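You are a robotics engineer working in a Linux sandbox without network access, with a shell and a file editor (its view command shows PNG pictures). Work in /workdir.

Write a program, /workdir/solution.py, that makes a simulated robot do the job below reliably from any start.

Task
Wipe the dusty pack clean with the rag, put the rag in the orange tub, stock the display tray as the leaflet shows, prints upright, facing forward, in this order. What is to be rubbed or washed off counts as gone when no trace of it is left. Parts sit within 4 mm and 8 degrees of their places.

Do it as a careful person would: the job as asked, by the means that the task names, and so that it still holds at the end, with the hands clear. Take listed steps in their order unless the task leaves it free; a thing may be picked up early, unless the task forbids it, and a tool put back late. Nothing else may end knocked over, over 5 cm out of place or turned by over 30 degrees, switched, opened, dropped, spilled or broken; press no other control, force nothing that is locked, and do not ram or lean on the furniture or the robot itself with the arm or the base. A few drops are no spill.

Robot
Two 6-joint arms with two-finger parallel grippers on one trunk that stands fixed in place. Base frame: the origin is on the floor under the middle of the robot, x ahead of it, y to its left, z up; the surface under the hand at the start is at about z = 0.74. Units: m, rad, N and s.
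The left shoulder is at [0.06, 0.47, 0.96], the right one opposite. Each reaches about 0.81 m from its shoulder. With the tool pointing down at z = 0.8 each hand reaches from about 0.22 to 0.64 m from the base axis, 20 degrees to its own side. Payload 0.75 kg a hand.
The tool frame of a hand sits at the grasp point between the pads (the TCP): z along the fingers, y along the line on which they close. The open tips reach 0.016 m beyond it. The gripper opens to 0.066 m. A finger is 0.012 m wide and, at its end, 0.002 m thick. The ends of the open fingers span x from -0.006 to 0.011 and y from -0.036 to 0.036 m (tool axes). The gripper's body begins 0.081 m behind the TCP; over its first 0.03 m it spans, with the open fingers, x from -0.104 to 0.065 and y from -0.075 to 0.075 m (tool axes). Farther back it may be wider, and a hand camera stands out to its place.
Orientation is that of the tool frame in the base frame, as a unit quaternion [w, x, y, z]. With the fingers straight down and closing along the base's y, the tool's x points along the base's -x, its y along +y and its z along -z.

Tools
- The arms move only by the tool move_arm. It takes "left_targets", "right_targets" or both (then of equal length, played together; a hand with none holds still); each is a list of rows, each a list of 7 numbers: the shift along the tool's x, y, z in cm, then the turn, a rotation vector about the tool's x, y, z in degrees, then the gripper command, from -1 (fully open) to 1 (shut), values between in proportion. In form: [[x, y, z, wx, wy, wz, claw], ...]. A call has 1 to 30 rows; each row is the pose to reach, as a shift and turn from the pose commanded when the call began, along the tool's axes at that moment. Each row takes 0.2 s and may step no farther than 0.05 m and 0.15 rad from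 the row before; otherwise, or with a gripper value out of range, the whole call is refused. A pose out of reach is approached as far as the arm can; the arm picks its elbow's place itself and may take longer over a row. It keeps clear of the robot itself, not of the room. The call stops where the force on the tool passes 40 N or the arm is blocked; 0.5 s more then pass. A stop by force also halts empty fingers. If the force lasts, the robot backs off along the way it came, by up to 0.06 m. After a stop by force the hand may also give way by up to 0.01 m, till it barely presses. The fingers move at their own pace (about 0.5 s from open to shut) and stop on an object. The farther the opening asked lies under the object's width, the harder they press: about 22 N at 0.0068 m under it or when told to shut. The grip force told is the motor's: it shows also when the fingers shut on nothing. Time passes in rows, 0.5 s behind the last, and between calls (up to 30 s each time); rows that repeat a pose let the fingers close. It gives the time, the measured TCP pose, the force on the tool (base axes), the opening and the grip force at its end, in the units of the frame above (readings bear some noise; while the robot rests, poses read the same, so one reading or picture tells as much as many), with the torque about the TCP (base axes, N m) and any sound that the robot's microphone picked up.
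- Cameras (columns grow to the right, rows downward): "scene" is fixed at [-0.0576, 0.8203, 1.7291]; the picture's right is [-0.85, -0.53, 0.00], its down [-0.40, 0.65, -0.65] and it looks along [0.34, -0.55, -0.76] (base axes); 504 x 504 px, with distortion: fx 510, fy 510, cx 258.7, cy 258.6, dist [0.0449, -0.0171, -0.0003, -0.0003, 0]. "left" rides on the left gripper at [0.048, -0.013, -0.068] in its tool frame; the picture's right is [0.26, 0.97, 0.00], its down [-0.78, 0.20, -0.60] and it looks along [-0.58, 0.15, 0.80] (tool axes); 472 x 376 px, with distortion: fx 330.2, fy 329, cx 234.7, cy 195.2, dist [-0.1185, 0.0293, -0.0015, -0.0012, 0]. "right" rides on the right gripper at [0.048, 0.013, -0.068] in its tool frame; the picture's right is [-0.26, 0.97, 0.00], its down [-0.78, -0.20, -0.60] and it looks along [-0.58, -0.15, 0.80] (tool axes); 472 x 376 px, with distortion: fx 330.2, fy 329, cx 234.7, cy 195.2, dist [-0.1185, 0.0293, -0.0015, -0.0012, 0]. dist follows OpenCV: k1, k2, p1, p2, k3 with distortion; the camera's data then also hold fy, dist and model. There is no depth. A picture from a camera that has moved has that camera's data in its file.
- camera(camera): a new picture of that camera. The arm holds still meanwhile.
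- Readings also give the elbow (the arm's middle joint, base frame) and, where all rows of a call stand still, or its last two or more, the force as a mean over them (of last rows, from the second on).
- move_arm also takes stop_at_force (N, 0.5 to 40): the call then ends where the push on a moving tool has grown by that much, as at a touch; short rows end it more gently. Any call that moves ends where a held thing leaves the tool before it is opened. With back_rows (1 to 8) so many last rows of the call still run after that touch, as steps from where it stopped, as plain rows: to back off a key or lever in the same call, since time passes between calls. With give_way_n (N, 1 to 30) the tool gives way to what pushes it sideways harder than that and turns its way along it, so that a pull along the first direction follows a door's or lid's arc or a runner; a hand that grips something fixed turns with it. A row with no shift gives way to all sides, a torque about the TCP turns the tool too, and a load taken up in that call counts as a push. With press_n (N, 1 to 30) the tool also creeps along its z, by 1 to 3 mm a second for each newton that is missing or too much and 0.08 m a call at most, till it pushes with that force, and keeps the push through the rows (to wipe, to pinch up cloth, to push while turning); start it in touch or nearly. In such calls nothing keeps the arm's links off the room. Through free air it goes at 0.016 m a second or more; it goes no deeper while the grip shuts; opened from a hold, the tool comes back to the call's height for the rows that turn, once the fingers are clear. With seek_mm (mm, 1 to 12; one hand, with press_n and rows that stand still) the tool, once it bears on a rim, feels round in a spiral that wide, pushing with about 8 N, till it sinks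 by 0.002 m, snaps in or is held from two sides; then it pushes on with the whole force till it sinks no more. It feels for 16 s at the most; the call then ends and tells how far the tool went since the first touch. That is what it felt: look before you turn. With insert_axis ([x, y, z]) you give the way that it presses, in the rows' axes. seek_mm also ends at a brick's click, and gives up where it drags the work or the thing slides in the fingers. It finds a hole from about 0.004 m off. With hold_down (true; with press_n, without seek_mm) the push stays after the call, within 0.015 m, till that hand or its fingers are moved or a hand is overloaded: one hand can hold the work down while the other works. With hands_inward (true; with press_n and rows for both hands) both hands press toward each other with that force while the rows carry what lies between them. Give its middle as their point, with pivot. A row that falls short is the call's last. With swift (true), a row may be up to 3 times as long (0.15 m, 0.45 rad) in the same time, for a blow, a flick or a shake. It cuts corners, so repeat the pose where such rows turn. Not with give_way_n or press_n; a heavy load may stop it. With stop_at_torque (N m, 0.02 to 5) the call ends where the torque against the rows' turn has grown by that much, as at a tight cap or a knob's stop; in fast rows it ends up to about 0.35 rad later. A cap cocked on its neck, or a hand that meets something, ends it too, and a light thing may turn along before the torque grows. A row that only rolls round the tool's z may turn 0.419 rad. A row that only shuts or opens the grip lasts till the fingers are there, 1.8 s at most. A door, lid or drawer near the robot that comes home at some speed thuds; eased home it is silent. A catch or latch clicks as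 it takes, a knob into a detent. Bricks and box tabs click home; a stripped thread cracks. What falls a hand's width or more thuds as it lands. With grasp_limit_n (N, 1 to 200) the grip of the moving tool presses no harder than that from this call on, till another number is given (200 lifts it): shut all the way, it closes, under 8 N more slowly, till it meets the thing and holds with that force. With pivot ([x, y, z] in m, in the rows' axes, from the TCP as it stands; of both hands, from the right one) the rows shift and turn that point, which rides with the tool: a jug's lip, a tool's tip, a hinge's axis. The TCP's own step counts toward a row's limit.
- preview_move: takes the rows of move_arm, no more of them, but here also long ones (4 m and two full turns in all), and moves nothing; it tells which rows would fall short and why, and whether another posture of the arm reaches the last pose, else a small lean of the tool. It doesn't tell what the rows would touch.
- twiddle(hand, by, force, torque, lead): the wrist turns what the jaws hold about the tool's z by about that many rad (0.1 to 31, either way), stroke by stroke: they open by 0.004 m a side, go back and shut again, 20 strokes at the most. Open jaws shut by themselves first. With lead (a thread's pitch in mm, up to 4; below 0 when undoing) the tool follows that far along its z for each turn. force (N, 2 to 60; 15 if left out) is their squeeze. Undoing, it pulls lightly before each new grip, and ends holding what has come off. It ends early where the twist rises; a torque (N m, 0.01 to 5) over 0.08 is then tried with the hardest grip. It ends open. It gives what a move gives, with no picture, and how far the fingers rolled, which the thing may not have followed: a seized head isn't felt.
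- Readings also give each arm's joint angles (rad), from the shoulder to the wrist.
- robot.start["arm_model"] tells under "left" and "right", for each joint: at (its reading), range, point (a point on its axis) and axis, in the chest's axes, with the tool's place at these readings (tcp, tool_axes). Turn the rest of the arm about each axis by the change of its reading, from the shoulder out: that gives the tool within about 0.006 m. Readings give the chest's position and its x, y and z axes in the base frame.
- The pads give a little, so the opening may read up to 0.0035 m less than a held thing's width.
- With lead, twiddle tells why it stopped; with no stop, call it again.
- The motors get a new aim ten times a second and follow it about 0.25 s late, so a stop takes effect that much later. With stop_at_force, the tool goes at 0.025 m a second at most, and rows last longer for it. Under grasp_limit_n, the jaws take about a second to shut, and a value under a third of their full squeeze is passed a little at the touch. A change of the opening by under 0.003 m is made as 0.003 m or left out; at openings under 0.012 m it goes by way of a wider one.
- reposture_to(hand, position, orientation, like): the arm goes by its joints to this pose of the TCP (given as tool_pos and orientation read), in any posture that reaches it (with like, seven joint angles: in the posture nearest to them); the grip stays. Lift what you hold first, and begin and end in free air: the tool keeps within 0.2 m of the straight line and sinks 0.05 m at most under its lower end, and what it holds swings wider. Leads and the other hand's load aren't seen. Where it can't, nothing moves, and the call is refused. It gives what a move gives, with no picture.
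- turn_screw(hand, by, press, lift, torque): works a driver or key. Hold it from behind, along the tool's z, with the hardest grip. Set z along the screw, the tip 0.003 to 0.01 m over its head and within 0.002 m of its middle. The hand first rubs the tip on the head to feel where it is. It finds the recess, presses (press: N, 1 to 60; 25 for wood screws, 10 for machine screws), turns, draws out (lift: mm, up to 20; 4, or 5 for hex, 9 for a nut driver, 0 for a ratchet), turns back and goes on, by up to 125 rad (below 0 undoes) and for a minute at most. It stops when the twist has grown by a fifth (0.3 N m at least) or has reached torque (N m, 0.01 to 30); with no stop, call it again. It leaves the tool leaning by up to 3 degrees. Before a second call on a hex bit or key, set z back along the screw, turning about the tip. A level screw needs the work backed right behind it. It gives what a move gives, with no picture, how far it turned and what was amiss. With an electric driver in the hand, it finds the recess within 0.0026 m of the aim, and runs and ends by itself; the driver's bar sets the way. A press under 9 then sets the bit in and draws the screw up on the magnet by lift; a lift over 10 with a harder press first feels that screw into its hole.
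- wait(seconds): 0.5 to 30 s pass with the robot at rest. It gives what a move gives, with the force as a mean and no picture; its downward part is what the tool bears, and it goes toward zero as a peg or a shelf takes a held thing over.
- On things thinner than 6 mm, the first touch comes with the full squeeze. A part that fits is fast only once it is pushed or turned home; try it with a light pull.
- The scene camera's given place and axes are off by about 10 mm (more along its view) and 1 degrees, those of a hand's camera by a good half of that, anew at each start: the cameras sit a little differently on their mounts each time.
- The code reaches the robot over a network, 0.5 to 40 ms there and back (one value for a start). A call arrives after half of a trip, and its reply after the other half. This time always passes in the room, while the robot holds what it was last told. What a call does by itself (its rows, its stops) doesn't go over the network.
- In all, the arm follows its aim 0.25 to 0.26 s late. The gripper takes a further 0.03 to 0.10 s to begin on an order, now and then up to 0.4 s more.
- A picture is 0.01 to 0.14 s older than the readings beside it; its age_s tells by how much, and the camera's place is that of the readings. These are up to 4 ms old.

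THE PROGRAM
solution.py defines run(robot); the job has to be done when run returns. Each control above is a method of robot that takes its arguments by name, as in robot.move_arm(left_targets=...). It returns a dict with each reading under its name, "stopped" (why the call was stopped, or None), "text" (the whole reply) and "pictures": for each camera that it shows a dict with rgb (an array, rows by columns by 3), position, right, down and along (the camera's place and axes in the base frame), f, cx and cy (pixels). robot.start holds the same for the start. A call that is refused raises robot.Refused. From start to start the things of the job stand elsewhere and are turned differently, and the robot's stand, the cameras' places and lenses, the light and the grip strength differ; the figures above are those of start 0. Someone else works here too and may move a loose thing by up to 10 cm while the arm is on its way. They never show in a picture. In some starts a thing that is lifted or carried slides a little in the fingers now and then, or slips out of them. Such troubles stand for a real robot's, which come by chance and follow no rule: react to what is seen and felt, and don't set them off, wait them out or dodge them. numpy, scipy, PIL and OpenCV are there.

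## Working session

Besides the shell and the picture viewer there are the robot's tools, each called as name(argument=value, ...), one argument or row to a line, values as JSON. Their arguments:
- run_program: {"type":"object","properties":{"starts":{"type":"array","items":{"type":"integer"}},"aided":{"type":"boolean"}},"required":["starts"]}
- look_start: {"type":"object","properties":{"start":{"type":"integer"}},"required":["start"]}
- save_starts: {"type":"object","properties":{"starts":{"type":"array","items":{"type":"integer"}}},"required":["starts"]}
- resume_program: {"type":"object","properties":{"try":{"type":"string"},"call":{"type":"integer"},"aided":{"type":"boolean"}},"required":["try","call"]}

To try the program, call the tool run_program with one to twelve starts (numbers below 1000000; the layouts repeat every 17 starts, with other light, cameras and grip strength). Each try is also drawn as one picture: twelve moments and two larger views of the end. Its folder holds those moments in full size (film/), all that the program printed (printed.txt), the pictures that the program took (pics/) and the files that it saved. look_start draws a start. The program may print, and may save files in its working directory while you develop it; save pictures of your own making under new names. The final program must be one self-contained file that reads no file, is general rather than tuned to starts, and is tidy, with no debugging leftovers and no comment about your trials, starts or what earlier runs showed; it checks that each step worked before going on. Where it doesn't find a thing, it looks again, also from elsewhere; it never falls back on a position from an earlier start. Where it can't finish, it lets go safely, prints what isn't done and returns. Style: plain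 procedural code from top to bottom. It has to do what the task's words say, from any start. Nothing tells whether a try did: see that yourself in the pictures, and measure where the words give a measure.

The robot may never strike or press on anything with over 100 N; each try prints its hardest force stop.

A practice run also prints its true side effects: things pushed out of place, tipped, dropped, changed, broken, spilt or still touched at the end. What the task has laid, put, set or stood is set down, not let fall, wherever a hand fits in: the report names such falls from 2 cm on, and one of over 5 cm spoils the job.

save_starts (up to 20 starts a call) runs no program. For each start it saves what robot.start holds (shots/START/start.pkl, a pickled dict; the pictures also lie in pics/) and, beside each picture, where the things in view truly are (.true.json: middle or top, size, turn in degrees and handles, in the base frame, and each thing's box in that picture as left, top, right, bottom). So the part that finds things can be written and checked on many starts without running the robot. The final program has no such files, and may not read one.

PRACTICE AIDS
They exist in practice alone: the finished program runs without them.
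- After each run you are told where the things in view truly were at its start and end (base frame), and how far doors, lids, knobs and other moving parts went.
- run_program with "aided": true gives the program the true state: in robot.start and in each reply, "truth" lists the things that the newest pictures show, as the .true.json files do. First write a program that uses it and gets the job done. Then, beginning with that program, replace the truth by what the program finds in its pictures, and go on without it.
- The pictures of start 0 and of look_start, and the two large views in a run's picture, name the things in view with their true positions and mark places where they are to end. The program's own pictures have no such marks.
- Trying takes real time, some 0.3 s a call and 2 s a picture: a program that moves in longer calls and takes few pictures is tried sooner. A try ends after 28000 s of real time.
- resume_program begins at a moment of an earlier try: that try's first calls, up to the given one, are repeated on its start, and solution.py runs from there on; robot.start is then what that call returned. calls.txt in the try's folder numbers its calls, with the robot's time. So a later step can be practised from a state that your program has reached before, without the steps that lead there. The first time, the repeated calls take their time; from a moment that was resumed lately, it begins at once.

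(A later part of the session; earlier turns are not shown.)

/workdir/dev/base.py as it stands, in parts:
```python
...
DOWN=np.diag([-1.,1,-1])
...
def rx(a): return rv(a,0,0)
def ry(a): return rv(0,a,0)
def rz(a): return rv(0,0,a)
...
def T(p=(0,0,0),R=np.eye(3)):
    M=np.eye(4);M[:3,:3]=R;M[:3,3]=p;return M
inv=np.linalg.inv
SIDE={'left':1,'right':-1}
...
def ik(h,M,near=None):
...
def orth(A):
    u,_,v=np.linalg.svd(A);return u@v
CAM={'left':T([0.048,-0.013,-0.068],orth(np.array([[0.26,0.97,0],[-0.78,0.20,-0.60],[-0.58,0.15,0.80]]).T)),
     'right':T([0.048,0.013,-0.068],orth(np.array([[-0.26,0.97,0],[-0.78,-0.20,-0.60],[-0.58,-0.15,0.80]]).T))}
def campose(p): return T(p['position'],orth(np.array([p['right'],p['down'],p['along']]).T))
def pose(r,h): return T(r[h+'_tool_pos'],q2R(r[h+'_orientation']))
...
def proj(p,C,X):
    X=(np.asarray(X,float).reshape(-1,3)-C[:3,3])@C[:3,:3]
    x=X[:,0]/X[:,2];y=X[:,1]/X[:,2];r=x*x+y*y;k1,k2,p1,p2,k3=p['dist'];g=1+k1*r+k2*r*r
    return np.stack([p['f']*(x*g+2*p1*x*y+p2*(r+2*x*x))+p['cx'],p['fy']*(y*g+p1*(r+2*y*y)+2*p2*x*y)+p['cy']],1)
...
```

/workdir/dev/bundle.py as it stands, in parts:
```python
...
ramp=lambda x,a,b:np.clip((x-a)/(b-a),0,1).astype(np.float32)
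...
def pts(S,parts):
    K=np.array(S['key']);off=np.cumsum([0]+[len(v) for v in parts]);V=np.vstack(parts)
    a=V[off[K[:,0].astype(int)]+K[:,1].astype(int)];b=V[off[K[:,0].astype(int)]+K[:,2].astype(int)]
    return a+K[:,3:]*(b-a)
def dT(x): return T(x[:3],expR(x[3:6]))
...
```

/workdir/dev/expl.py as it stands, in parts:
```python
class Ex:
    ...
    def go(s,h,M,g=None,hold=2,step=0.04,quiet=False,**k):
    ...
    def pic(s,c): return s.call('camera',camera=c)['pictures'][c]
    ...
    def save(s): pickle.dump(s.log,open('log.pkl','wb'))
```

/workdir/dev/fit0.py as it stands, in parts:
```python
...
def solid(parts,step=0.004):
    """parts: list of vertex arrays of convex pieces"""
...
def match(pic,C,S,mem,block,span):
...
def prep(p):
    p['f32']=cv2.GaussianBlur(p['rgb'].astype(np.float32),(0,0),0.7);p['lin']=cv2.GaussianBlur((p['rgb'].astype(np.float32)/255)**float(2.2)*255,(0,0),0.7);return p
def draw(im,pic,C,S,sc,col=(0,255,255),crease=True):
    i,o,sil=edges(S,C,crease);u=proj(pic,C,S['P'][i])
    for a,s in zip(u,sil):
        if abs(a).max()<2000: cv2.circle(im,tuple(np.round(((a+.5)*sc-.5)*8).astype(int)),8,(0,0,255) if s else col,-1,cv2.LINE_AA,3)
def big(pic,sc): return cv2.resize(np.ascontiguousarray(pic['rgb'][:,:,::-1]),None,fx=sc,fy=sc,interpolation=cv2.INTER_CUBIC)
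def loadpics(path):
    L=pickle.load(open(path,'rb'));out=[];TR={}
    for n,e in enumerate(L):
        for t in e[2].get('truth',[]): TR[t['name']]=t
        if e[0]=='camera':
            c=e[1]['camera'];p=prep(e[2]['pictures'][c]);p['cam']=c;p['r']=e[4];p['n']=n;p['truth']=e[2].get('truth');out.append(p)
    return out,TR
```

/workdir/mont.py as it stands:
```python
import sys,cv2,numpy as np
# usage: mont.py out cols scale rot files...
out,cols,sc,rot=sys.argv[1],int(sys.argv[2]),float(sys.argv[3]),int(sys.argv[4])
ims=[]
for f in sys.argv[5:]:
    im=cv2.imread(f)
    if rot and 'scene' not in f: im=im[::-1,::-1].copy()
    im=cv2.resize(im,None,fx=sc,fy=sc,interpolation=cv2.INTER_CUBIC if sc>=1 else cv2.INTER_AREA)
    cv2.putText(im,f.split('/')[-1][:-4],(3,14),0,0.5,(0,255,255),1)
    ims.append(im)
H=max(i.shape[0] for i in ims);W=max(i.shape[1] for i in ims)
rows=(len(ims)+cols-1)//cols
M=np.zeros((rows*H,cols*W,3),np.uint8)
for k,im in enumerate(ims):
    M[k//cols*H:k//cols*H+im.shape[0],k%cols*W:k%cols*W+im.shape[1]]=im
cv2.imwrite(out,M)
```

run_program(
  starts=[1],
)

```text
start 1: the program ran to its end; ended at 87 s after 90 calls; force stops 0; side effects: none; picture: runs/005_start1/film.png
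truly, at the start (base frame, m): rag middle [0.282, 0.112, 0.752], its own corners [[0.368, 0.166, 0.747], [0.309, 0.109, 0.743], [0.225, 0.022, 0.743], [0.238, 0.169, 0.743]], 50% lying open; dusty pack middle [0.472, 0.136, 0.804], turned -82.0 degrees; tub top [0.303, 0.267, 0.744], turned -93.0 degrees; display tray middle [0.422, -0.094, 0.767], turned -86.0 degrees; purple rack middle [0.423, -0.511, 0.767], turned 107.0 degrees; new sweet cracker pack middle [0.493, 0.24, 0.804], turned -82.0 degrees; new sweet cracker pack middle [0.528, 0.245, 0.804], turned -82.0 degrees; new sweet cracker pack middle [0.578, 0.151, 0.804], turned -82.0 degrees; purple price ticket middle [0.276, -0.261, 0.785], turned -90.0 degrees; blue rack middle [0.466, -0.318, 0.767], turned 86.0 degrees; new salted cracker pack middle [0.457, 0.235, 0.804], turned -82.0 degrees; new salted cracker pack middle [0.507, 0.141, 0.804], turned -82.0 degrees; new salted cracker pack middle [0.543, 0.146, 0.804], turned -82.0 degrees; new salted cracker pack middle [0.564, 0.25, 0.804], turned -82.0 degrees; blue price ticket middle [0.276, -0.341, 0.785], turned -90.0 degrees; red sign middle [0.279, -0.451, 0.83], turned -90.0 degrees
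truly, at the end (base frame, m): rag middle [0.282, 0.112, 0.752], its own corners [[0.368, 0.166, 0.747], [0.309, 0.109, 0.743], [0.225, 0.022, 0.743], [0.238, 0.169, 0.743]], 50% lying open; dusty pack middle [0.472, 0.136, 0.804], turned -82.0 degrees; display tray middle [0.422, -0.094, 0.767], turned -86.0 degrees; purple rack middle [0.423, -0.511, 0.767], turned 107.0 degrees; new sweet cracker pack middle [0.493, 0.24, 0.804], turned -82.0 degrees; new sweet cracker pack middle [0.528, 0.245, 0.804], turned -82.0 degrees; new sweet cracker pack middle [0.578, 0.151, 0.804], turned -82.0 degrees; purple price ticket middle [0.276, -0.261, 0.785], turned -90.0 degrees; blue rack middle [0.466, -0.318, 0.767], turned 86.0 degrees; new salted cracker pack middle [0.457, 0.235, 0.804], turned -82.0 degrees; new salted cracker pack middle [0.543, 0.146, 0.804], turned -82.0 degrees; new salted cracker pack middle [0.564, 0.25, 0.804], turned -82.0 degrees; blue price ticket middle [0.276, -0.341, 0.785], turned -90.0 degrees; red sign middle [0.279, -0.451, 0.83], turned -90.0 degrees; orange tub middle [0.303, 0.267, 0.76], turned -93.0 degrees; delivery insert middle [0.509, 0.192, 0.767], turned -82.0 degrees
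-0.2] 49.7
[-20. -20.  20. -20. -20. -20.] [-12.4   0.7  21.1 -18.6 -20.8 -15. ] [1.6, 0.9, -0.4] 50.5
[-30. -30.  30. -30. -30. -30.] [-23.5 -12.4  32.9 -25.4 -31.  -22.8] [1.5, 2.4, 0.1] 51.2
[-20. -20.  20. -20. -20. -20.] [-23.1 -11.8  32.6 -26.3 -27.3 -22.1] [-0.6, -0.6, -0.7] 51.9
[-10. -10.  10. -10. -10. -10.] [-15.4  -2.7  23.3 -13.6 -10.7 -16.2] [-1.8, -1.2, -0.7] 52.6
[-5. -5.  5. -5. -5. -5.] [ -9.2  -2.4  23.4 -11.2 -10.5  -1.1] [-0.8, -1.0, -0.5] 53.3
[0. 0. 0. 0. 0. 0.] [-9.2  4.2 17.7  1.3 -5.4 -2.8] [-1.3, -1.9, -1.2] 54.0
[ 5.  5. -5.  5.  5.  5.] [-1.1  7.8 13.   0.7 -0.4  4.2] [-0.8, -0.9, -0.4] 54.8
[ 10.  10. -10.  10.  10.  10.] [ 4.3 12.3  7.3  4.5  5.4  9.3] [-1.5, -0.2, -0.6] 55.5
[ 15.  15. -15.  15.  15.  15.] [10.2 20.4 -0.7  9.5 16.1 14.4] [-2.0, -1.9, -1.0] 56.2
[ 20.  20. -20.  20.  20.  20.] [15.4 21.6 -1.7 14.1 16.4 17.5] [-2.2, -1.3, -0.6] 56.9
wait [15.4 20.3 -1.  14.8 13.2 17.2]
wait [15.9 21.7 -2.7 14.8 13.3 17.7]
repost 0.7000000000000028 [ 2.2566 19.9664  0.9528  6.9417  2.4484 -0.9227]
67 go right [ 0.4  -0.09  0.83] err [-0.8 -6.4 -8.6] [-1.1  0.9 -0. ] F [-3.5, -3.5, 0.3] op 0.066 0.1 None 65.6
68 go right [ 0.4  -0.09  0.83] err [-0.8 -6.2 -8.6] [-1.1  0.9 -0. ] F [-2.8, -3.0, -0.2] op 0.066 0.0 None 67.1
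70 go right [ 0.4  -0.09  0.83] err [-0.9 -6.  -9.4] [-1.1  1.   0. ] F [-2.5, -3.1, 0.9] op 0.053 0.0 None 68.6
72 go right [ 0.4  -0.09  0.83] err [ -0.1  -5.2 -11.2] [-0.8  0.7 -0. ] F [1.6, 1.3, -0.7] op 0.0401 0.0 None 70.3
74 go right [ 0.4  -0.09  0.83] err [ -0.6  -5.5 -11. ] [-1.   0.9 -0. ] F [-0.4, -0.5, 0.4] op 0.0259 0.0 None 72.1
76 go right [ 0.4  -0.09  0.83] err [ -1.5  -5.8 -10.4] [-1.1  1.   0. ] F [-1.3, -1.7, -0.4] op 0.0161 0.0 None 73.8
78 go right [ 0.4  -0.09  0.83] err [ -1.  -5. -11.] [-1.   0.8 -0. ] F [0.7, 0.9, -0.4] op 0.006 0.0 None 75.5
80 go right [ 0.4  -0.09  0.83] err [ -1.4  -5.6 -10.7] [-1.1  1.   0. ] F [-1.6, -2.0, 0.5] op 0.0 25.1 None 77.2
82 go left [0.3  0.27 0.83] err [ 0.6  2.2 -1.9] [ 0.1  0.2 -0.2] F [0.3, 1.1, 1.0] op 0.066 0.1 None 80.4
83 go left [0.3  0.27 0.83] err [ 0.3  2.3 -2.1] [ 0.1  0.2 -0.2] F [0.8, 0.7, 1.6] op 0.066 0.1 None 81.9
85 go left [0.3  0.27 0.83] err [-0.6  2.9 -2.9] [ 0.4  0.5 -0.2] F [-0.2, 1.3, 0.6] op 0.0401 0.0 None 83.6
87 go left [0.3  0.27 0.83] err [-0.9  2.9 -3. ] [ 0.5  0.5 -0.3] F [-0.3, 0.5, -0.5] op 0.0161 0.1 None 85.3
89 go left [0.3  0.27 0.83] err [-1.1  2.7 -3.1] [ 0.4  0.5 -0.1] F [-0.2, 0.5, 0.2] op 0.0 24.6 None 87.1
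```

```bash
cd /workdir; sed -n '15,58p' runs/005_start1/printed.txt | cut -c1-110;  P=runs/005_start1/pics; python3 mont.py tmp/a.png 3 1.1 1 $(ls $P/*right.png | sed -n '2p;4p;6p;8p') $(ls $P/*left.png | sed -n '2p;5p')
```

```text
right_grip_force: 0.1
right_joint angles: [0.778, 0.583, 0.0, 1.272, -0.002, 1.304, -0.791]
right_elbow: [0.2131, -0.319, 1.1781]
chest position: [-0.0001, 0.0001, 0.9599]
chest axes: [[1.0, 0.0, 0.0], [0.0, 1.0, 0.0], [0.0, 0.0, 1.0]] 2.0 [ 6.623   7.7529  6.3429 -0.112   1.8947  
[ 30.  30. -30.  30.  30.  30.] [ 26.2  38.4 -14.7  27.7  30.   28.8] [-2.4, -1.8, 0.1] 2.7
[ 20.  20. -20.  20.  20.  20.] [ 26.8  39.9 -16.5  23.4  20.3  27.6] [0.6, 0.3, -0.4] 3.4
[ 10.  10. -10.  10.  10.  10.] [ 16.4  39.  -13.7  10.4  16.6  10.8] [1.6, 2.2, -0.2] 4.1
[ 5.  5. -5.  5.  5.  5.] [12.  39.  -6.8  4.   7.8  9.4] [2.1, 1.8, 0.0] 4.8
[0. 0. 0. 0. 0. 0.] [ 6.3 35.1  0.1  1.7  2.8  3. ] [3.1, 3.2, -0.5] 5.5
[-5. -5.  5. -5. -5. -5.] [-2.4 32.2  1.3 -0.6  0.5 -5. ] [1.6, 2.5, -0.4] 6.5
[-10. -10.  10. -10. -10. -10.] [-3.7 26.  11.1 -6.9 -7.2 -7.4] [2.7, 2.9, -0.5] 7.2
[-15. -15.  15. -15. -15. -15.] [ -9.   17.8  19.8 -13.1 -17.9 -13.6] [2.7, 3.4, 0.7] 7.9
[-20. -20.  20. -20. -20. -20.] [-16.2  14.5  20.8 -15.2 -17.7 -20.3] [2.6, 2.8, -1.0] 8.7
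[-30. -30.  30. -30. -30. -30.] [-25.3   1.7  35.1 -25.5 -29.8 -26.2] [3.8, 3.4, -0.2] 9.4
[-20. -20.  20. -20. -20. -20.] [-25.8   2.7  33.1 -19.4 -22.5 -27.2] [0.0, 0.0, 0.2] 10.1
[-10. -10.  10. -10. -10. -10.] [-14.3   0.8  27.2 -15.1 -12.4 -15.6] [-2.2, -2.0, -0.1] 10.8
[-5. -5.  5. -5. -5. -5.] [-11.3   3.2  21.9  -8.8  -7.4 -10.2] [-1.2, -1.9, -0.7] 11.8
[0. 0. 0. 0. 0. 0.] [-4.9  8.8 15.4 -4.6 -2.3 -5. ] [-1.9, -2.7, -0.4] 12.6
[ 5.  5. -5.  5.  5.  5.] [ 2.2 14.1 12.1 -2.4  3.7  2.9] [-2.4, -2.8, 0.1] 13.3
[ 10.  10. -10.  10.  10.  10.] [ 3.5 19.2  6.8  7.9 10.   4.1] [-2.2, -1.6, -0.1] 14.0
[ 15.  15. -15.  15.  15.  15.] [11.6 20.7  8.   8.2  9.2 12.2] [-1.6, -2.2, -0.3] 14.7
[ 20.  20. -20.  20.  20.  20.] [14.4 31.1 -7.4 14.5 22.4 13.4] [-1.9, -2.6, 0.3] 15.4
wait [14.8 32.2 -9.8 14.5 23.6 13.8]
wait [ 14.3  32.5 -11.   16.6  24.5  12.8]
repost 0.6999999999999993 [ 5.2496 34.011  -1.4263  3.7946  5.4523  4.1908]
 2.400000000000002 [ 0.8933  7.6398  0.3651 -2.9577  5.6884  7.1668]
[ 30.  30. -30.  30.  30.  30.] [27.9 35.2 -8.6 24.  24.7 20.2] [-3.1, 1.5, -0.1] 24.3
[ 20.  20. -20.  20.  20.  20.] [ 26.2  36.9 -11.6  15.1  20.6  20.8] [1.2, -0.5, 0.8] 25.0
[ 10.  10. -10.  10.  10.  10.] [16.9 35.7 -9.   4.7 11.4 20. ] [2.3, -0.2, 0.3] 25.8
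[ 5.  5. -5.  5.  5.  5.] [ 9.5 35.7 -4.2  5.3  9.4 11.2] [3.3, -0.3, 0.4] 26.5
[0. 0. 0. 0. 0. 0.] [ 4.5 30.6  3.2 -3.   0.6  4.1] [4.0, -1.5, -0.5] 27.2
[-5. -5.  5. -5. -5. -5.] [-3.  27.8  5.4 -4.  -1.6 -4.8] [3.4, -1.2, -0.6] 27.9
[-10. -10.  10. -10. -10. -10.] [ -7.2  23.2  10.5 -10.7  -8.  -10.9] [3.5, -0.9, 0.2] 28.6
[-15. -15.  15. -15. -15. -15.] [-11.7  20.2  12.4 -14.2  -8.2 -12.6] [3.0, -0.7, 1.1] 29.3
[-20. -20.  20. -20. -20. -20.] [-12.9  12.4  19.6 -21.1 -14.6 -15.4] [2.3, -0.7, 0.0] 30.0
[-30. -30.  30. -30. -30. -30.] [-25.2   2.3  28.8 -31.5 -23.5 -21.2] [3.4, -0.9, 0.3] 30.8
[-20. -20.  20. -20. -20. -20.] [-21.3  -0.7  34.5 -28.5 -27.2 -20.8] [0.6, -0.2, -0.5] 31.5
[-10. -10.  10. -10. -10. -10.] [-12.1   0.3  27.4 -16.  -14.1 -15.5] [-2.8, -0.1, -0.5] 32.2
[-5. -5.  5. -5. -5. -5.] [ -7.   -0.2  26.3 -14.4 -10.3 -10. ] [-3.0, 1.0, -0.5] 32.9
[0. 0. 0. 0. 0. 0.] [ -2.7   5.5  19.2 -11.1  -5.1  -5.6] [-1.9, 1.6, 0.3] 33.6
[ 5.  5. -5.  5.  5.  5.] [-0.5 10.3 16.8  2.3 -2.5  0.9] [-2.7, 0.6, -0.7] 34.3
[ 10.  10. -10.  10.  10.  10.] [ 6.6 14.3 12.7  4.6  2.4  5.2] [-3.7, 1.5, -0.3] 35.1
[ 15.  15. -15.  15.  15.  15.] [11.2 19.6  8.   9.9  7.3  6. ] [-4.0, 0.9, 0.0] 35.9
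```

View /workdir/tmp/a.png

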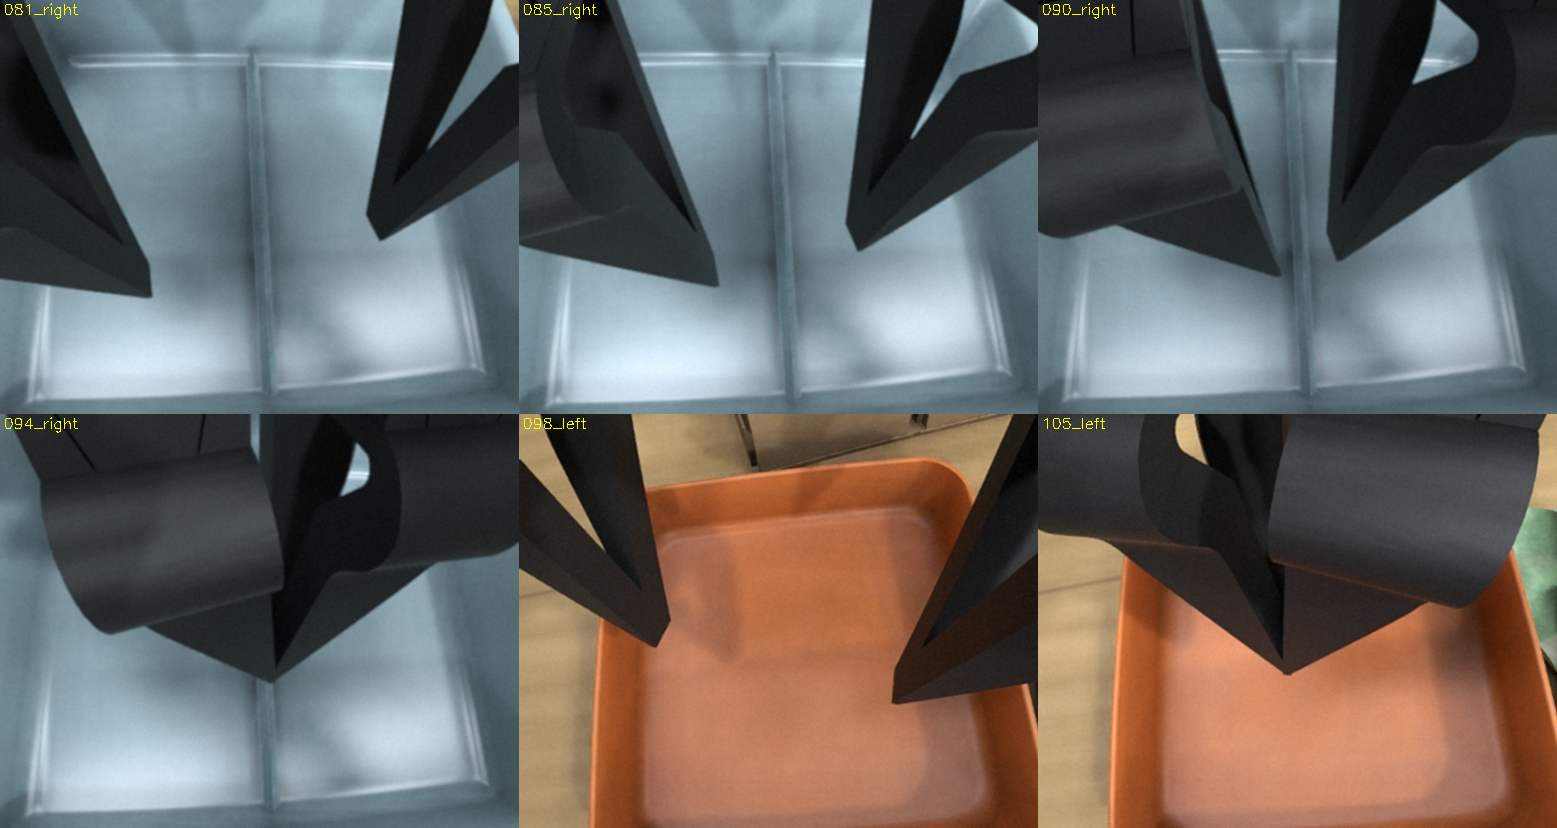

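```bash
cd /workdir
cat > tmp/t6.py <<'EOF'
import sys;sys.path.insert(0,'/workdir/dev')
from bundle import *
groups=[]
P,_=loadpics('runs/005_start1/log.pkl')
for h in SIDE:
    g=[p for p in P if p['cam']==h and p['r'][h+'_opening']>0.02]
    for p in g: p['op']=p['r'][h+'_opening']
    groups.append(dict(h=h,pics=g,x=np.zeros(6)))
for i in range(17):
    s=pickle.load(open(f'shots/{i}/start.pkl','rb'))
    for h in SIDE:
        p=prep(s['pictures'][h]);p['op']=s[h+'_opening'];p['n']=i;groups.append(dict(h=h,pics=[p],x=np.zeros(6)))
        E=inv(pose(s,h))@campose(p)
        if i<2: print(h,E[:3,3],E[:3,:3].T.ravel())
def finger(q,op):
    parts=[]
    for s in(-1,1):
        parts.append([(x,s*(op/2+y),q['zt']) for x in(q['x0'],q['x1']) for y in(0,q['t'])]+[(x,s*(op/2+y),-0.03) for x,y in((q['xa'],0),(q['xb'],0),(q['xb'],q['tb']),(q['xa'],q['tb']))])
    return parts
par=dict(zt=.016,x0=-.005,x1=.0065,t=.002,xa=-.018,xb=.018,tb=.02)
for g in groups:
    for p in g['pics']:
        l=p['f32'].max(2);p['mem']=ramp(l,95,45);p['block']=np.zeros(l.shape,np.float32)
for span in [40,40,30,30,20,20,14,10,10,6,6,5,5,4,4,3,3,3,3,3]:
    names=[k for k in par if k not in('zt',)] if span<=20 else []
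    N=6*len(groups)+len(names);H=np.zeros((N,N));G=np.zeros(N);rs=[]
    for a,g in enumerate(groups):
        C=CAM[g['h']]@dT(g['x'])
        for p in g['pics']:
            S=solid(finger(par,p['op']),0.002);i,u,n,w=match(p,C,S,p['mem'],p['block'],span)
            k=S['P'][i,2]>-0.024;i,u,n,w=i[k],u[k],n[k],w[k]
            X=S['P'][i];u0=proj(p,C,X);r=((u0-u)*n).sum(1);J=np.zeros((len(i),N))
            for k in range(6):
                e=np.zeros(6);e[k]=1e-5;J[:,6*a+k]=((proj(p,C@dT(e),X)-u0)*n).sum(1)/1e-5
            for k,nm in enumerate(names):
                q=dict(par);q[nm]+=1e-5;J[:,6*len(groups)+k]=((proj(p,C,pts(S,[np.array(v) for v in finger(q,p['op'])])[i])-u0)*n).sum(1)/1e-5
            w=w/(1+(r/max(0.5,span/4))**2)*min(1,(3/span)**2);H+=J.T@(J*w[:,None]);G+=J.T@(w*r);rs.append(r);p['C']=C;p['S']=S;p['stat']=(len(r),np.median(abs(r)))
        W=1/np.array([.004]*3+[.007]*3)**2;H[6*a:6*a+6,6*a:6*a+6]+=np.diag(W);G[6*a:6*a+6]+=W*g['x']
    x=-np.linalg.solve(H+np.eye(N)*1e3,G)
    for a,g in enumerate(groups): g['x']=g['x']+x[6*a:6*a+6]
    for k,nm in enumerate(names): par[nm]+=x[6*len(groups)+k]
print(np.median(abs(np.concatenate(rs))),{k:round(v*1000,2) for k,v in par.items()})
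for g in groups[:12]: print(g['h'],np.round(g['x'][:3]*1000,1),np.round(np.degrees(g['x'][3:]),2),np.round(g['pics'][0]['stat'],2))
X=np.array([g['x'] for g in groups]);print(X.mean(0),X.std(0))
ims=[]
for p in [groups[0]['pics'][1],groups[1]['pics'][0],groups[1]['pics'][3],groups[7]['pics'][0]]:
    im=big(p,2);im=(255*(im/255)**.6).astype(np.uint8);draw(im,p,p['C'],p['S'],2);ims.append(im[::-1,::-1][:600])
cv2.imwrite('tmp/a.png',np.vstack([np.hstack(ims[:2]),np.hstack(ims[2:])]))
EOF
python3 tmp/t6.py
```

```text
left [ 0.0478 -0.0124 -0.0677] [ 0.2568  0.9665  0.0006 -0.7752  0.2063 -0.5971 -0.5772  0.1528  0.8022]
right [ 0.0474  0.0123 -0.0681] [-0.2552  0.9669  0.0021 -0.7753 -0.2033 -0.598  -0.5778 -0.1542  0.8015]
left [ 0.0475 -0.0123 -0.0678] [ 0.2559  0.9667  0.0001 -0.776   0.2054 -0.5964 -0.5765  0.1525  0.8027]
right [ 0.0477  0.0123 -0.0682] [-0.2571  0.9664  0.0003 -0.7755 -0.2062 -0.5968 -0.5767 -0.1537  0.8024]
0.2186435262540652 {'zt': 16.0, 'x0': np.float64(-1.62), 'x1': np.float64(8.57), 't': np.float64(1.26), 'xa': np.float64(-9.59), 'xb': np.float64(19.66), 'tb': np.float64(15.93)}
left [ 0.6  1.3 -4.8] [ 0.74 -0.63 -0.03] [94.    0.39]
right [-0.2  3.6 -8. ] [0.47 0.32 0.6 ] [96.    0.54]
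left [ 4.3 -1.3 -0.6] [ 0.47 -0.56  0.12] [89.    0.11]
right [-3.   0.2 -1.8] [-0.27  1.1   0.45] [88.    0.26]
left [ 1.2  0.9 -4.7] [ 0.53 -0.85  0.01] [92.    0.18]
right [-1.2  3.3 -7.9] [0.33 0.71 0.51] [87.    0.23]
left [2.5 2.9 3.3] [ 0.13 -1.12 -0.08] [83.    0.38]
right [ 0.3 -0.9 -0.2] [0.32 0.7  0.94] [88.    0.47]
left [-1.4  3.8  4.2] [-0.35 -0.77  0.5 ] [56.    0.41]
right [-3.9  1.6  4.3] [0.11 0.81 0.61] [76.   0.2]
left [ 6.3  0.6 10.2] [-0.22 -0.31 -0.68] [80.    0.08]
right [-2.3  4.7 -5. ] [0.16 0.75 0.8 ] [94.    0.13]
[ 0.0003  0.0014 -0.0009  0.0035  0.0008  0.0017] [0.0036 0.0025 0.0061 0.0061 0.0151 0.0079]
```

View /workdir/tmp/a.png

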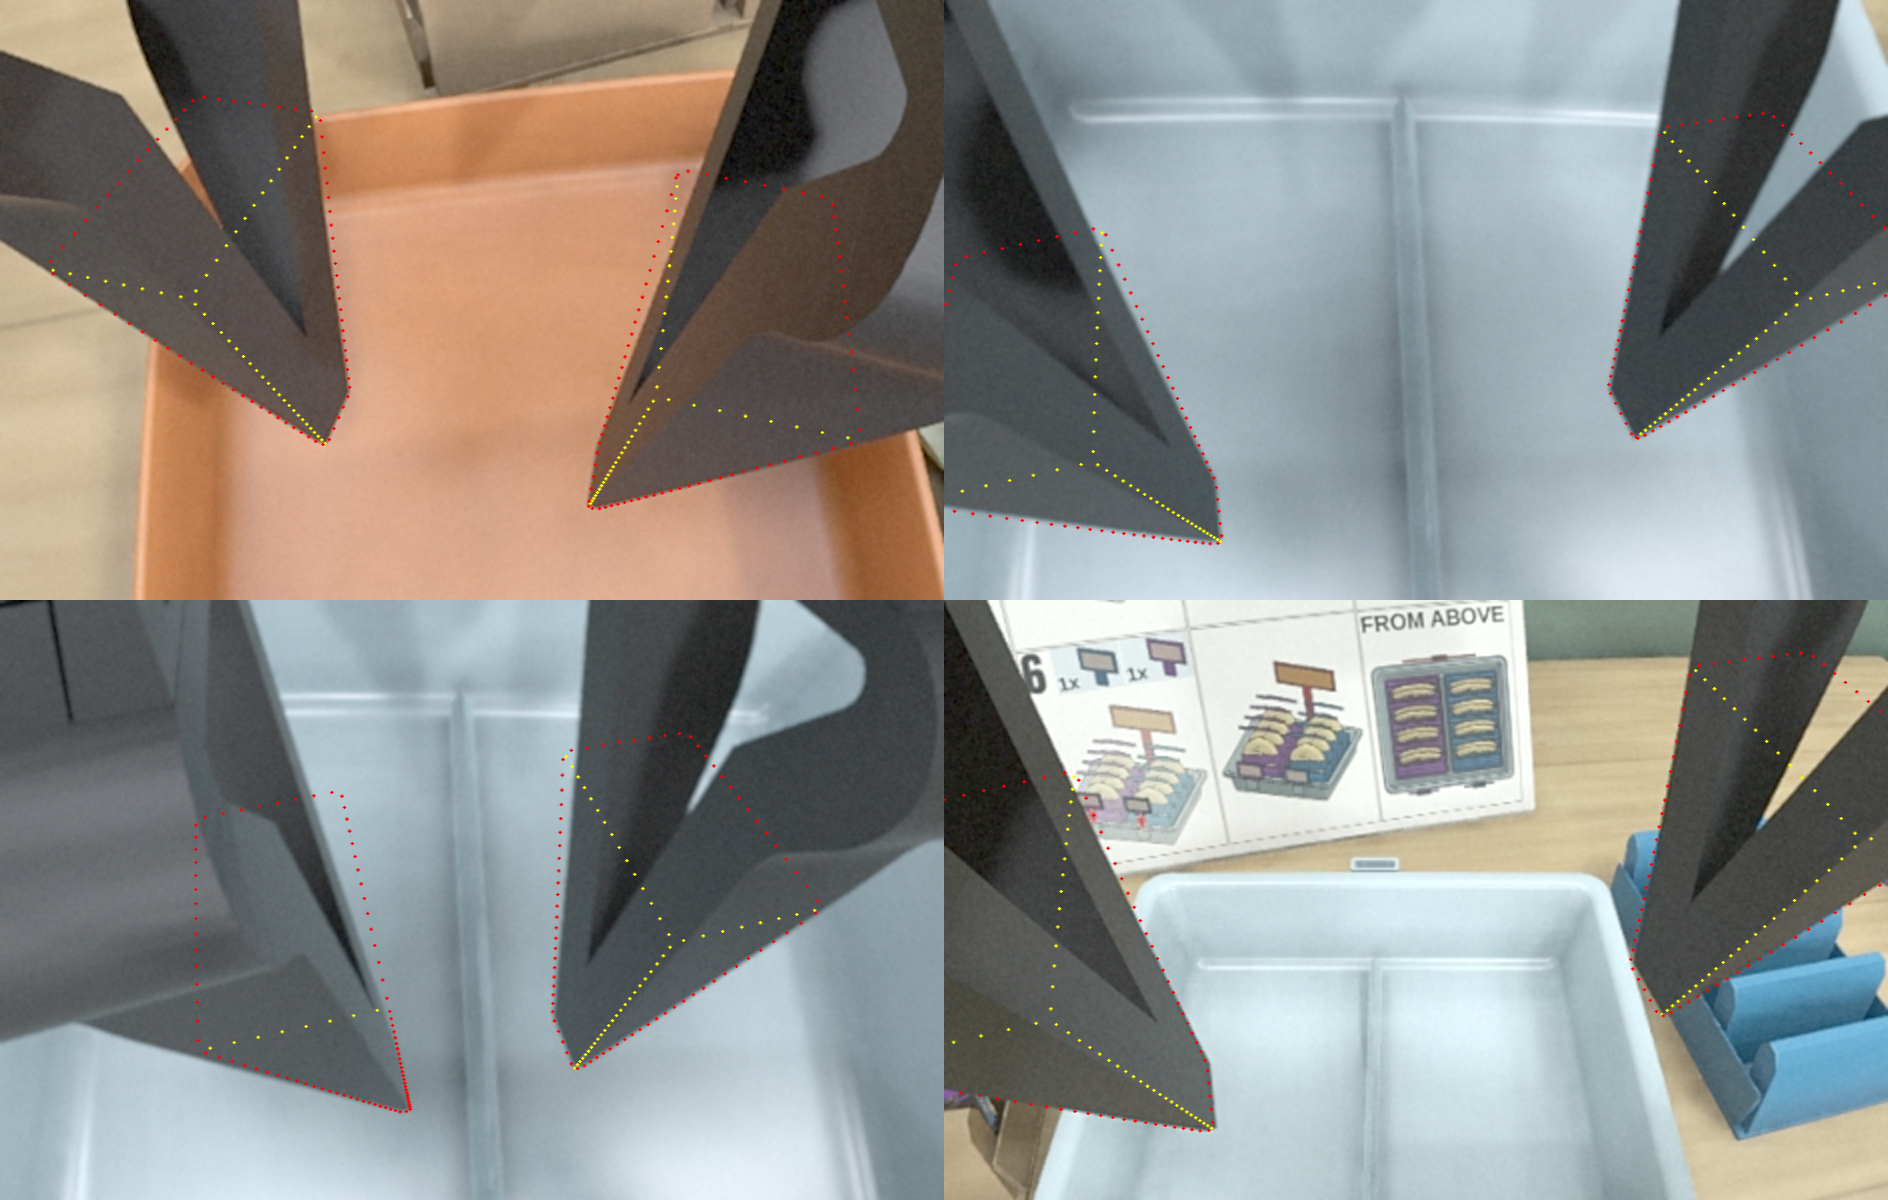

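```bash
cd /workdir; python3 - <<'EOF'
s=open('dev/base.py').read()
a=s.index("CAM={");b=s.index("def campose")
s=s[:a]+"CAM={h:T([0.0477,-0.0123*s,-0.068],orth(np.array([[0.2563*s,0.9666,0],[-0.7755,0.2056*s,-0.597],[-0.577,0.153*s,0.8023]]).T)) for h,s in SIDE.items()}\n"+s[b:]
open('dev/base.py','w').write(s)
s=open('tmp/t6.py').read()
s=s.replace("parts.append([(x,s*(op/2+y),q['zt']) for x in(q['x0'],q['x1']) for y in(0,q['t'])]+[(x,s*(op/2+y),-0.03) for x,y in((q['xa'],0),(q['xb'],0),(q['xb'],q['tb']),(q['xa'],q['tb']))])",
"parts.append([(x,s*(op/2+y),q['zt']) for x in(q['x0'],q['x1']) for y in(q['y0'],q['t'])]+[(x,s*(op/2+y),-0.03) for x,y in((q['xa'],q['yi']),(q['xb'],q['yi']),(q['xb'],q['tb']),(q['xa'],q['tb']))])")
s=s.replace("par=dict(zt=.016,x0=-.005,x1=.0065,t=.002,xa=-.018,xb=.018,tb=.02)","par=dict(zt=.016,x0=-.002,x1=.0085,t=.0015,xa=-.01,xb=.02,tb=.017,yi=.002,y0=0.)")
open('tmp/t6.py','w').write(s)
EOF
python3 tmp/t6.py | tail -14
```

```text
0.0879834872776409 {'zt': 16.0, 'x0': np.float64(-1.49), 'x1': np.float64(8.61), 't': np.float64(1.63), 'xa': np.float64(-17.47), 'xb': np.float64(17.91), 'tb': np.float64(21.56), 'yi': np.float64(4.26), 'y0': np.float64(-0.08)}
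left [-1.6  0.1 -5. ] [0.32 0.13 0.36] [92.    0.07]
right [ 1.4  2.6 -8.3] [ 0.18 -0.08  0.16] [95.    0.05]
left [ 1.5 -2.6 -0.9] [-0.08  0.5   0.42] [86.   0.1]
right [ 0.1 -0.9 -2.1] [-0.67 -0.08  0.1 ] [86.    0.11]
left [-1.6 -0.  -4.9] [0.24 0.07 0.37] [92.    0.08]
right [ 1.3  2.5 -8.3] [ 0.11 -0.04  0.14] [87.    0.06]
left [-0.1  2.5  3.1] [ 0.14 -0.16  0.37] [81.    0.12]
right [ 2.8 -1.8 -0.3] [ 0.02 -0.04  0.7 ] [84.    0.09]
left [-6.5 -0.8 14.1] [-0.62  0.08 -0.09] [75.    0.13]
right [-1.1  0.9  4.1] [-0.08 -0.28  0.17] [74.    0.09]
left [ 4.3  0.2 10.1] [-0.22  0.43 -0.33] [77.    0.09]
right [ 0.5  4.2 -5.4] [ 0.1  -0.21  0.4 ] [92.    0.09]
[ 0.0003  0.0005 -0.0009 -0.0005  0.0003  0.0009] [0.0032 0.0028 0.0067 0.0051 0.0042 0.0055]
```

```bash
cd /workdir
cat > dev/e3.py <<'EOF'
def run(robot):
    x=Ex(robot)
    try:
        x.go('right',T([0.40,-0.04,0.9],DOWN),1)
        x.go('right',T([0.40,-0.04,0.785],DOWN))
        x.go('right',T([0.25,-0.04,0.785],DOWN),step=0.01)
        x.go('right',T([0.28,-0.04,0.785],DOWN))
        x.go('right',T([0.28,-0.1,0.95],DOWN),-1)
        x.pic('right')
        x.go('left',T([0.395,0.17,0.95],DOWN),1)
        x.go('left',T([0.39,0.17,0.80],ry(-20)@DOWN))
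        x.go('left',T([0.41,0.17,0.78],ry(-20)@DOWN))
        for k in range(1,5): x.go('left',T([0.41+0.022*k,0.17+0.003*k,0.78],ry(-20)@DOWN),step=0.005)
        x.go('left',T([0.40,0.17,0.82],ry(-20)@DOWN))
        x.go('left',T([0.43,0.2,0.97],DOWN),-1)
        x.pic('left');x.pic('scene')
    finally: x.save()
EOF
cat dev/base.py dev/expl.py dev/e3.py > solution.py
```

```text
(no output)
```

run_program(
  starts=[1],
)

```text
start 1: the program ran to its end; ended at 26 s after 17 calls; force stops 0; side effects: none; picture: runs/006_start1/film.png
truly, at the start (base frame, m): rag middle [0.282, 0.112, 0.752], its own corners [[0.368, 0.166, 0.747], [0.309, 0.109, 0.743], [0.225, 0.022, 0.743], [0.238, 0.169, 0.743]], 50% lying open; dusty pack middle [0.472, 0.136, 0.804], turned -82.0 degrees; tub top [0.303, 0.267, 0.744], turned -93.0 degrees; display tray middle [0.422, -0.094, 0.767], turned -86.0 degrees; purple rack middle [0.423, -0.511, 0.767], turned 107.0 degrees; new sweet cracker pack middle [0.493, 0.24, 0.804], turned -82.0 degrees; new sweet cracker pack middle [0.528, 0.245, 0.804], turned -82.0 degrees; new sweet cracker pack middle [0.578, 0.151, 0.804], turned -82.0 degrees; purple price ticket middle [0.276, -0.261, 0.785], turned -90.0 degrees; blue rack middle [0.466, -0.318, 0.767], turned 86.0 degrees; new salted cracker pack middle [0.457, 0.235, 0.804], turned -82.0 degrees; new salted cracker pack middle [0.507, 0.141, 0.804], turned -82.0 degrees; new salted cracker pack middle [0.543, 0.146, 0.804], turned -82.0 degrees; new salted cracker pack middle [0.564, 0.25, 0.804], turned -82.0 degrees; blue price ticket middle [0.276, -0.341, 0.785], turned -90.0 degrees; red sign middle [0.279, -0.451, 0.83], turned -90.0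 degrees
truly, at the end (base frame, m): rag middle [0.282, 0.112, 0.752], its own corners [[0.368, 0.166, 0.747], [0.309, 0.109, 0.743], [0.225, 0.022, 0.743], [0.238, 0.169, 0.743]], 50% lying open; dusty pack middle [0.54, 0.14, 0.804], turned -76.0 degrees; display tray middle [0.344, -0.084, 0.767], turned -72.0 degrees; purple rack middle [0.423, -0.511, 0.767], turned 107.0 degrees; new sweet cracker pack middle [0.55, 0.246, 0.804], turned -76.0 degrees; new sweet cracker pack middle [0.585, 0.255, 0.804], turned -76.0 degrees; new sweet cracker pack middle [0.645, 0.167, 0.804], turned -76.0 degrees; purple price ticket middle [0.276, -0.261, 0.785], turned -90.0 degrees; blue rack middle [0.466, -0.318, 0.767], turned 86.0 degrees; new salted cracker pack middle [0.515, 0.237, 0.804], turned -76.0 degrees; new salted cracker pack middle [0.575, 0.149, 0.804], turned -76.0 degrees; new salted cracker pack middle [0.61, 0.158, 0.804], turned -76.0 degrees; new salted cracker pack middle [0.62, 0.264, 0.804], turned -76.0 degrees; blue price ticket middle [0.276, -0.341, 0.785], turned -90.0 degrees; red sign middle [0.279, -0.451, 0.83], turned -90.0 degrees; delivery insert middle [0.571, 0.2, 0.767], turned -76.0 degrees
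1 go right [ 0.4  -0.04  0.9 ] err [-3.7 -2.  -1.4] [-0.9  1.1  0.2] F [-2.3, -3.9, -0.1] op 0.0 22.6 None 1.9
2 go right [ 0.4   -0.04   0.785] err [-2.5 -0.4  3.3] [-0.2  0.5  0.1] F [0.6, 0.5, 0.5] op 0.0 22.3 None 3.5
3 go right [ 0.25  -0.04   0.785] err [ 1.  -6.7 -6. ] [-1.4  0.9  0.2] F [2.9, 3.5, -1.8] op 0.0 22.8 None 7.6
4 go right [ 0.28  -0.04   0.785] err [-3.  -4.5  1.6] [-0.8  0.7  0.1] F [-1.0, -2.1, 0.3] op 0.0 22.8 None 8.7
5 go right [ 0.28 -0.1   0.95] err [-4.5 -2.  -7. ] [-1.7  1.1  0.2] F [0.3, 0.6, -1.2] op 0.066 0.0 None 10.6
7 go left [0.395 0.17  0.95 ] err [-1.5 -0.9  3.4] [ 0.5  0.5 -0.2] F [0.1, -0.4, 1.8] op 0.0 25.5 None 12.5
8 go left [0.39 0.17 0.8 ] err [-0.6  1.9  4.5] [ 0.5  0.4 -0.3] F [0.8, -0.2, 0.7] op 0.0 25.3 None 14.2
9 go left [0.41 0.17 0.78] err [-6.3  4.4  1.6] [0.9 1.1 0.2] F [-1.3, 1.0, 1.3] op 0.0 25.1 None 15.4
10 go left [0.432 0.173 0.78 ] err [-7.6  2.4  0.4] [ 0.8  1.1 -0.3] F [-4.4, 1.2, 0.5] op 0.0 25.2 None 17.3
11 go left [0.454 0.176 0.78 ] err [-9.6  0.5 -1.1] [ 0.8  1.2 -0.7] F [-4.6, 1.3, 0.8] op 0.0 25.0 None 19.2
12 go left [0.476 0.179 0.78 ] err [-9.7 -0.2 -0.9] [ 0.8  1.4 -0.7] F [-3.7, 0.8, 0.1] op 0.0 24.7 None 21.1
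13 go left [0.498 0.182 0.78 ] err [-9.7 -0.3 -1.9] [ 0.8  1.4 -0.6] F [-3.8, 1.4, 0.3] op 0.0 24.6 None 23.0
14 go left [0.4  0.17 0.82] err [-2.2  3.4 -5.8] [ 1.2  1.4 -0.4] F [1.9, -0.9, -1.2] op 0.0 24.8 None 24.5
15 go left [0.43 0.2  0.97] err [-3.8  1.9 -2.2] [ 0.8  1.  -0.2] F [-1.9, 2.1, -0.5] op 0.0655 0.0 None 26.2
```

```bash
cd /workdir
cat > dev/layouts.py <<'EOF'
import json,numpy as np
def layout(i):
    T={}
    for c in ['scene','left','right']:
        for t in json.load(open(f'/workdir/shots/{i}/pics/000_{c}.true.json'))['things']: T[t['name']]=t
    o={k:(*t.get('centre',t.get('top'))[:2],t.get('yaw',0)) for k,t in T.items()}
    x,y,a=o['dusty pack'];c,s=np.cos(np.radians(a)),np.sin(np.radians(a))
    o['carton']=(x-(c*.05+s*.0444),y-(s*.05-c*.0444),a)
    return o
EOF
cat > tmp/t7.py <<'EOF'
import sys;sys.path.insert(0,'/workdir/dev')
from base import *
from layouts import layout
def frame(x,y,a): return T([x,y,.74],rz(a))
def packT(x,k,lean=15): return T([x,-.0605+.036*k,.004],rx(-lean))   # origin at foot, z up the pack
def grasp(x,z,phi): # phi>0: body leans to +x
    return T([x,0,z],ry(phi)@np.diag([-1.,1,-1]))@T([0,0,-.016])
def reach(h,M):
    w=M[:3,3]-.2*M[:3,2]-[.06,.47*SIDE[h],.96];q=ik(h,M)
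    return q is not None and q[1]<1.17 and q[2]>0.3 and abs(q[4])<2.15
def minlean(h,F,x,z,lifts,sg):
    for phi in range(0,91,5):
        if all(reach(h,F@T([0,0,l])@grasp(x,z,sg*phi)) for l in lifts): return phi
    return 99
def tray_need(x,y,a,lean=15):
    O=frame(x,y,a)
    return [max(minlean('right',O@packT(s*.052,k,lean),.025,.11,(0,.07),1) for k in range(4)) for s in(-1,1)]+[minlean('right',O@T([0,.112,.032]),.045,.135,(0,.04),1)]
def cart_need(x,y,a,lean=15):
    O=frame(x,y,a)
    return [max(minlean('left',O@packT(s*.05,k,lean),-.025,.11,(0,.07),-1) for k in range(4)) for s in(-1,1)]
for i in range(17):
    L=layout(i);t=L['display tray'];c=L['carton']
    d=np.array([.06-t[0],-.47-t[1]]);d*=.038/np.linalg.norm(d);e=np.array([.06-c[0],.47-c[1]]);e*=.038/np.linalg.norm(e)
    print(i,np.round(t,2),tray_need(*t),'vert',tray_need(*t,0),'moved',tray_need(t[0]+d[0],t[1]+d[1],t[2]-25),'|',np.round(c,2),cart_need(*c),'vert',cart_need(*c,0),'moved',cart_need(c[0]+e[0],c[1]+e[1],c[2]+25),'blk',L['blue price ticket'],'tub',L.get('tub'))
EOF
python3 tmp/t7.py | sed 's/np.float64//g'
```

```text
0 [  0.44  -0.08 -83.  ] [45, 30, 25] vert [10, 0, 25] moved [10, 0, 0] | [  0.51   0.18 -88.  ] [35, 50] vert [0, 5] moved [0, 10] blk (0.299, -0.351, -104.0) tub None
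1 [  0.42  -0.09 -86.  ] [35, 15, 10] vert [0, 0, 10] moved [0, 0, 0] | [  0.51   0.19 -82.  ] [20, 40] vert [0, 5] moved [0, 5] blk (0.276, -0.341, -90.0) tub (0.303, 0.267, -93.0)
2 [  0.44  -0.04 -98.  ] [40, 20, 20] vert [20, 0, 20] moved [10, 0, 0] | [  0.5    0.22 -91.  ] [35, 45] vert [0, 0] moved [0, 5] blk (0.265, -0.353, -86.0) tub (0.306, 0.318, -86.0)
3 [  0.43  -0.12 -90.  ] [25, 5, 0] vert [0, 0, 0] moved [0, 0, 0] | [  0.52   0.12 -89.  ] [50, 70] vert [0, 25] moved [0, 20] blk (0.26, -0.416, -80.0) tub (0.321, 0.222, -91.0)
4 [  0.47  -0.1  -90.  ] [45, 30, 25] vert [15, 0, 25] moved [10, 0, 0] | [  0.55   0.16 -96.  ] [99, 99] vert [25, 40] moved [15, 35] blk (0.327, -0.351, -106.0) tub (0.359, 0.285, -87.0)
5 [  0.52   0.01 -82.  ] [99, 99, 99] vert [99, 50, 99] moved [50, 25, 25] | [  0.6    0.27 -90.  ] [99, 99] vert [30, 40] moved [15, 35] blk (0.371, -0.305, -78.0) tub (0.402, 0.399, -99.0)
6 [  0.46  -0.08 -91.  ] [45, 25, 25] vert [15, 0, 25] moved [10, 0, 0] | [  0.51   0.22 -91.  ] [35, 45] vert [0, 0] moved [0, 5] blk (0.282, -0.232, -90.0) tub (0.309, 0.357, -99.0)
7 [  0.47  -0.11 -90.  ] [45, 25, 25] vert [10, 0, 25] moved [10, 0, 0] | [  0.61   0.2  -96.  ] [99, 99] vert [99, 99] moved [35, 55] blk (0.397, -0.367, -90.0) tub (0.409, 0.274, -90.0)
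8 [  0.5  -0.1 -98. ] [50, 30, 30] vert [20, 0, 30] moved [15, 0, 0] | [  0.56   0.16 -86.  ] [70, 99] vert [10, 35] moved [5, 25] blk (0.329, -0.403, -103.0) tub (0.354, 0.311, -100.0)
9 [   0.36   -0.15 -179.  ] [0, 0, 0] vert [0, 0, 0] moved [0, 0, 0] | [  0.51   0.12 -90.  ] [50, 65] vert [0, 25] moved [0, 20] blk (0.259, -0.421, -84.0) tub (0.295, 0.272, -95.0)
10 [  0.46  -0.15 -96.  ] [30, 5, 5] vert [0, 0, 5] moved [0, 0, 0] | [  0.51   0.12 -83.  ] [30, 50] vert [0, 20] moved [0, 15] blk (0.263, -0.449, -80.0) tub None
11 [  0.56  -0.01 -90.  ] [99, 99, 99] vert [99, 45, 99] moved [50, 25, 30] | [  0.6    0.28 -85.  ] [99, 99] vert [20, 40] moved [10, 35] blk (0.394, -0.304, -80.0) tub (0.414, 0.431, -93.0)
12 [  0.46  -0.09 -86.  ] [55, 35, 30] vert [15, 0, 30] moved [15, 0, 0] | [  0.5   0.2 -93. ] [40, 50] vert [0, 0] moved [0, 10] blk (0.309, -0.34, -80.0) tub (0.303, 0.316, -97.0)
13 [  0.44  -0.09 -90.  ] [35, 15, 15] vert [5, 0, 15] moved [5, 0, 0] | [  0.56   0.2  -93.  ] [99, 99] vert [10, 30] moved [10, 30] blk (0.357, -0.376, -76.0) tub None
14 [  0.44  -0.06 -93.  ] [40, 20, 20] vert [15, 0, 20] moved [10, 0, 0] | [  0.51   0.21 -86.  ] [30, 45] vert [0, 0] moved [0, 5] blk (0.298, -0.357, -99.0) tub (0.308, 0.328, -94.0)
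15 [  0.56  -0.18 -91.  ] [99, 99, 99] vert [30, 10, 99] moved [30, 5, 5] | [  0.6    0.15 -91.  ] [99, 99] vert [99, 99] moved [25, 45] blk (0.384, -0.447, -70.0) tub (0.407, 0.267, -86.0)
16 [  0.52   0.   -90.  ] [99, 99, 99] vert [99, 30, 99] moved [40, 15, 20] | [  0.61   0.24 -86.  ] [99, 99] vert [35, 50] moved [15, 40] blk (0.38, -0.276, -100.0) tub (0.398, 0.392, -86.0)
```

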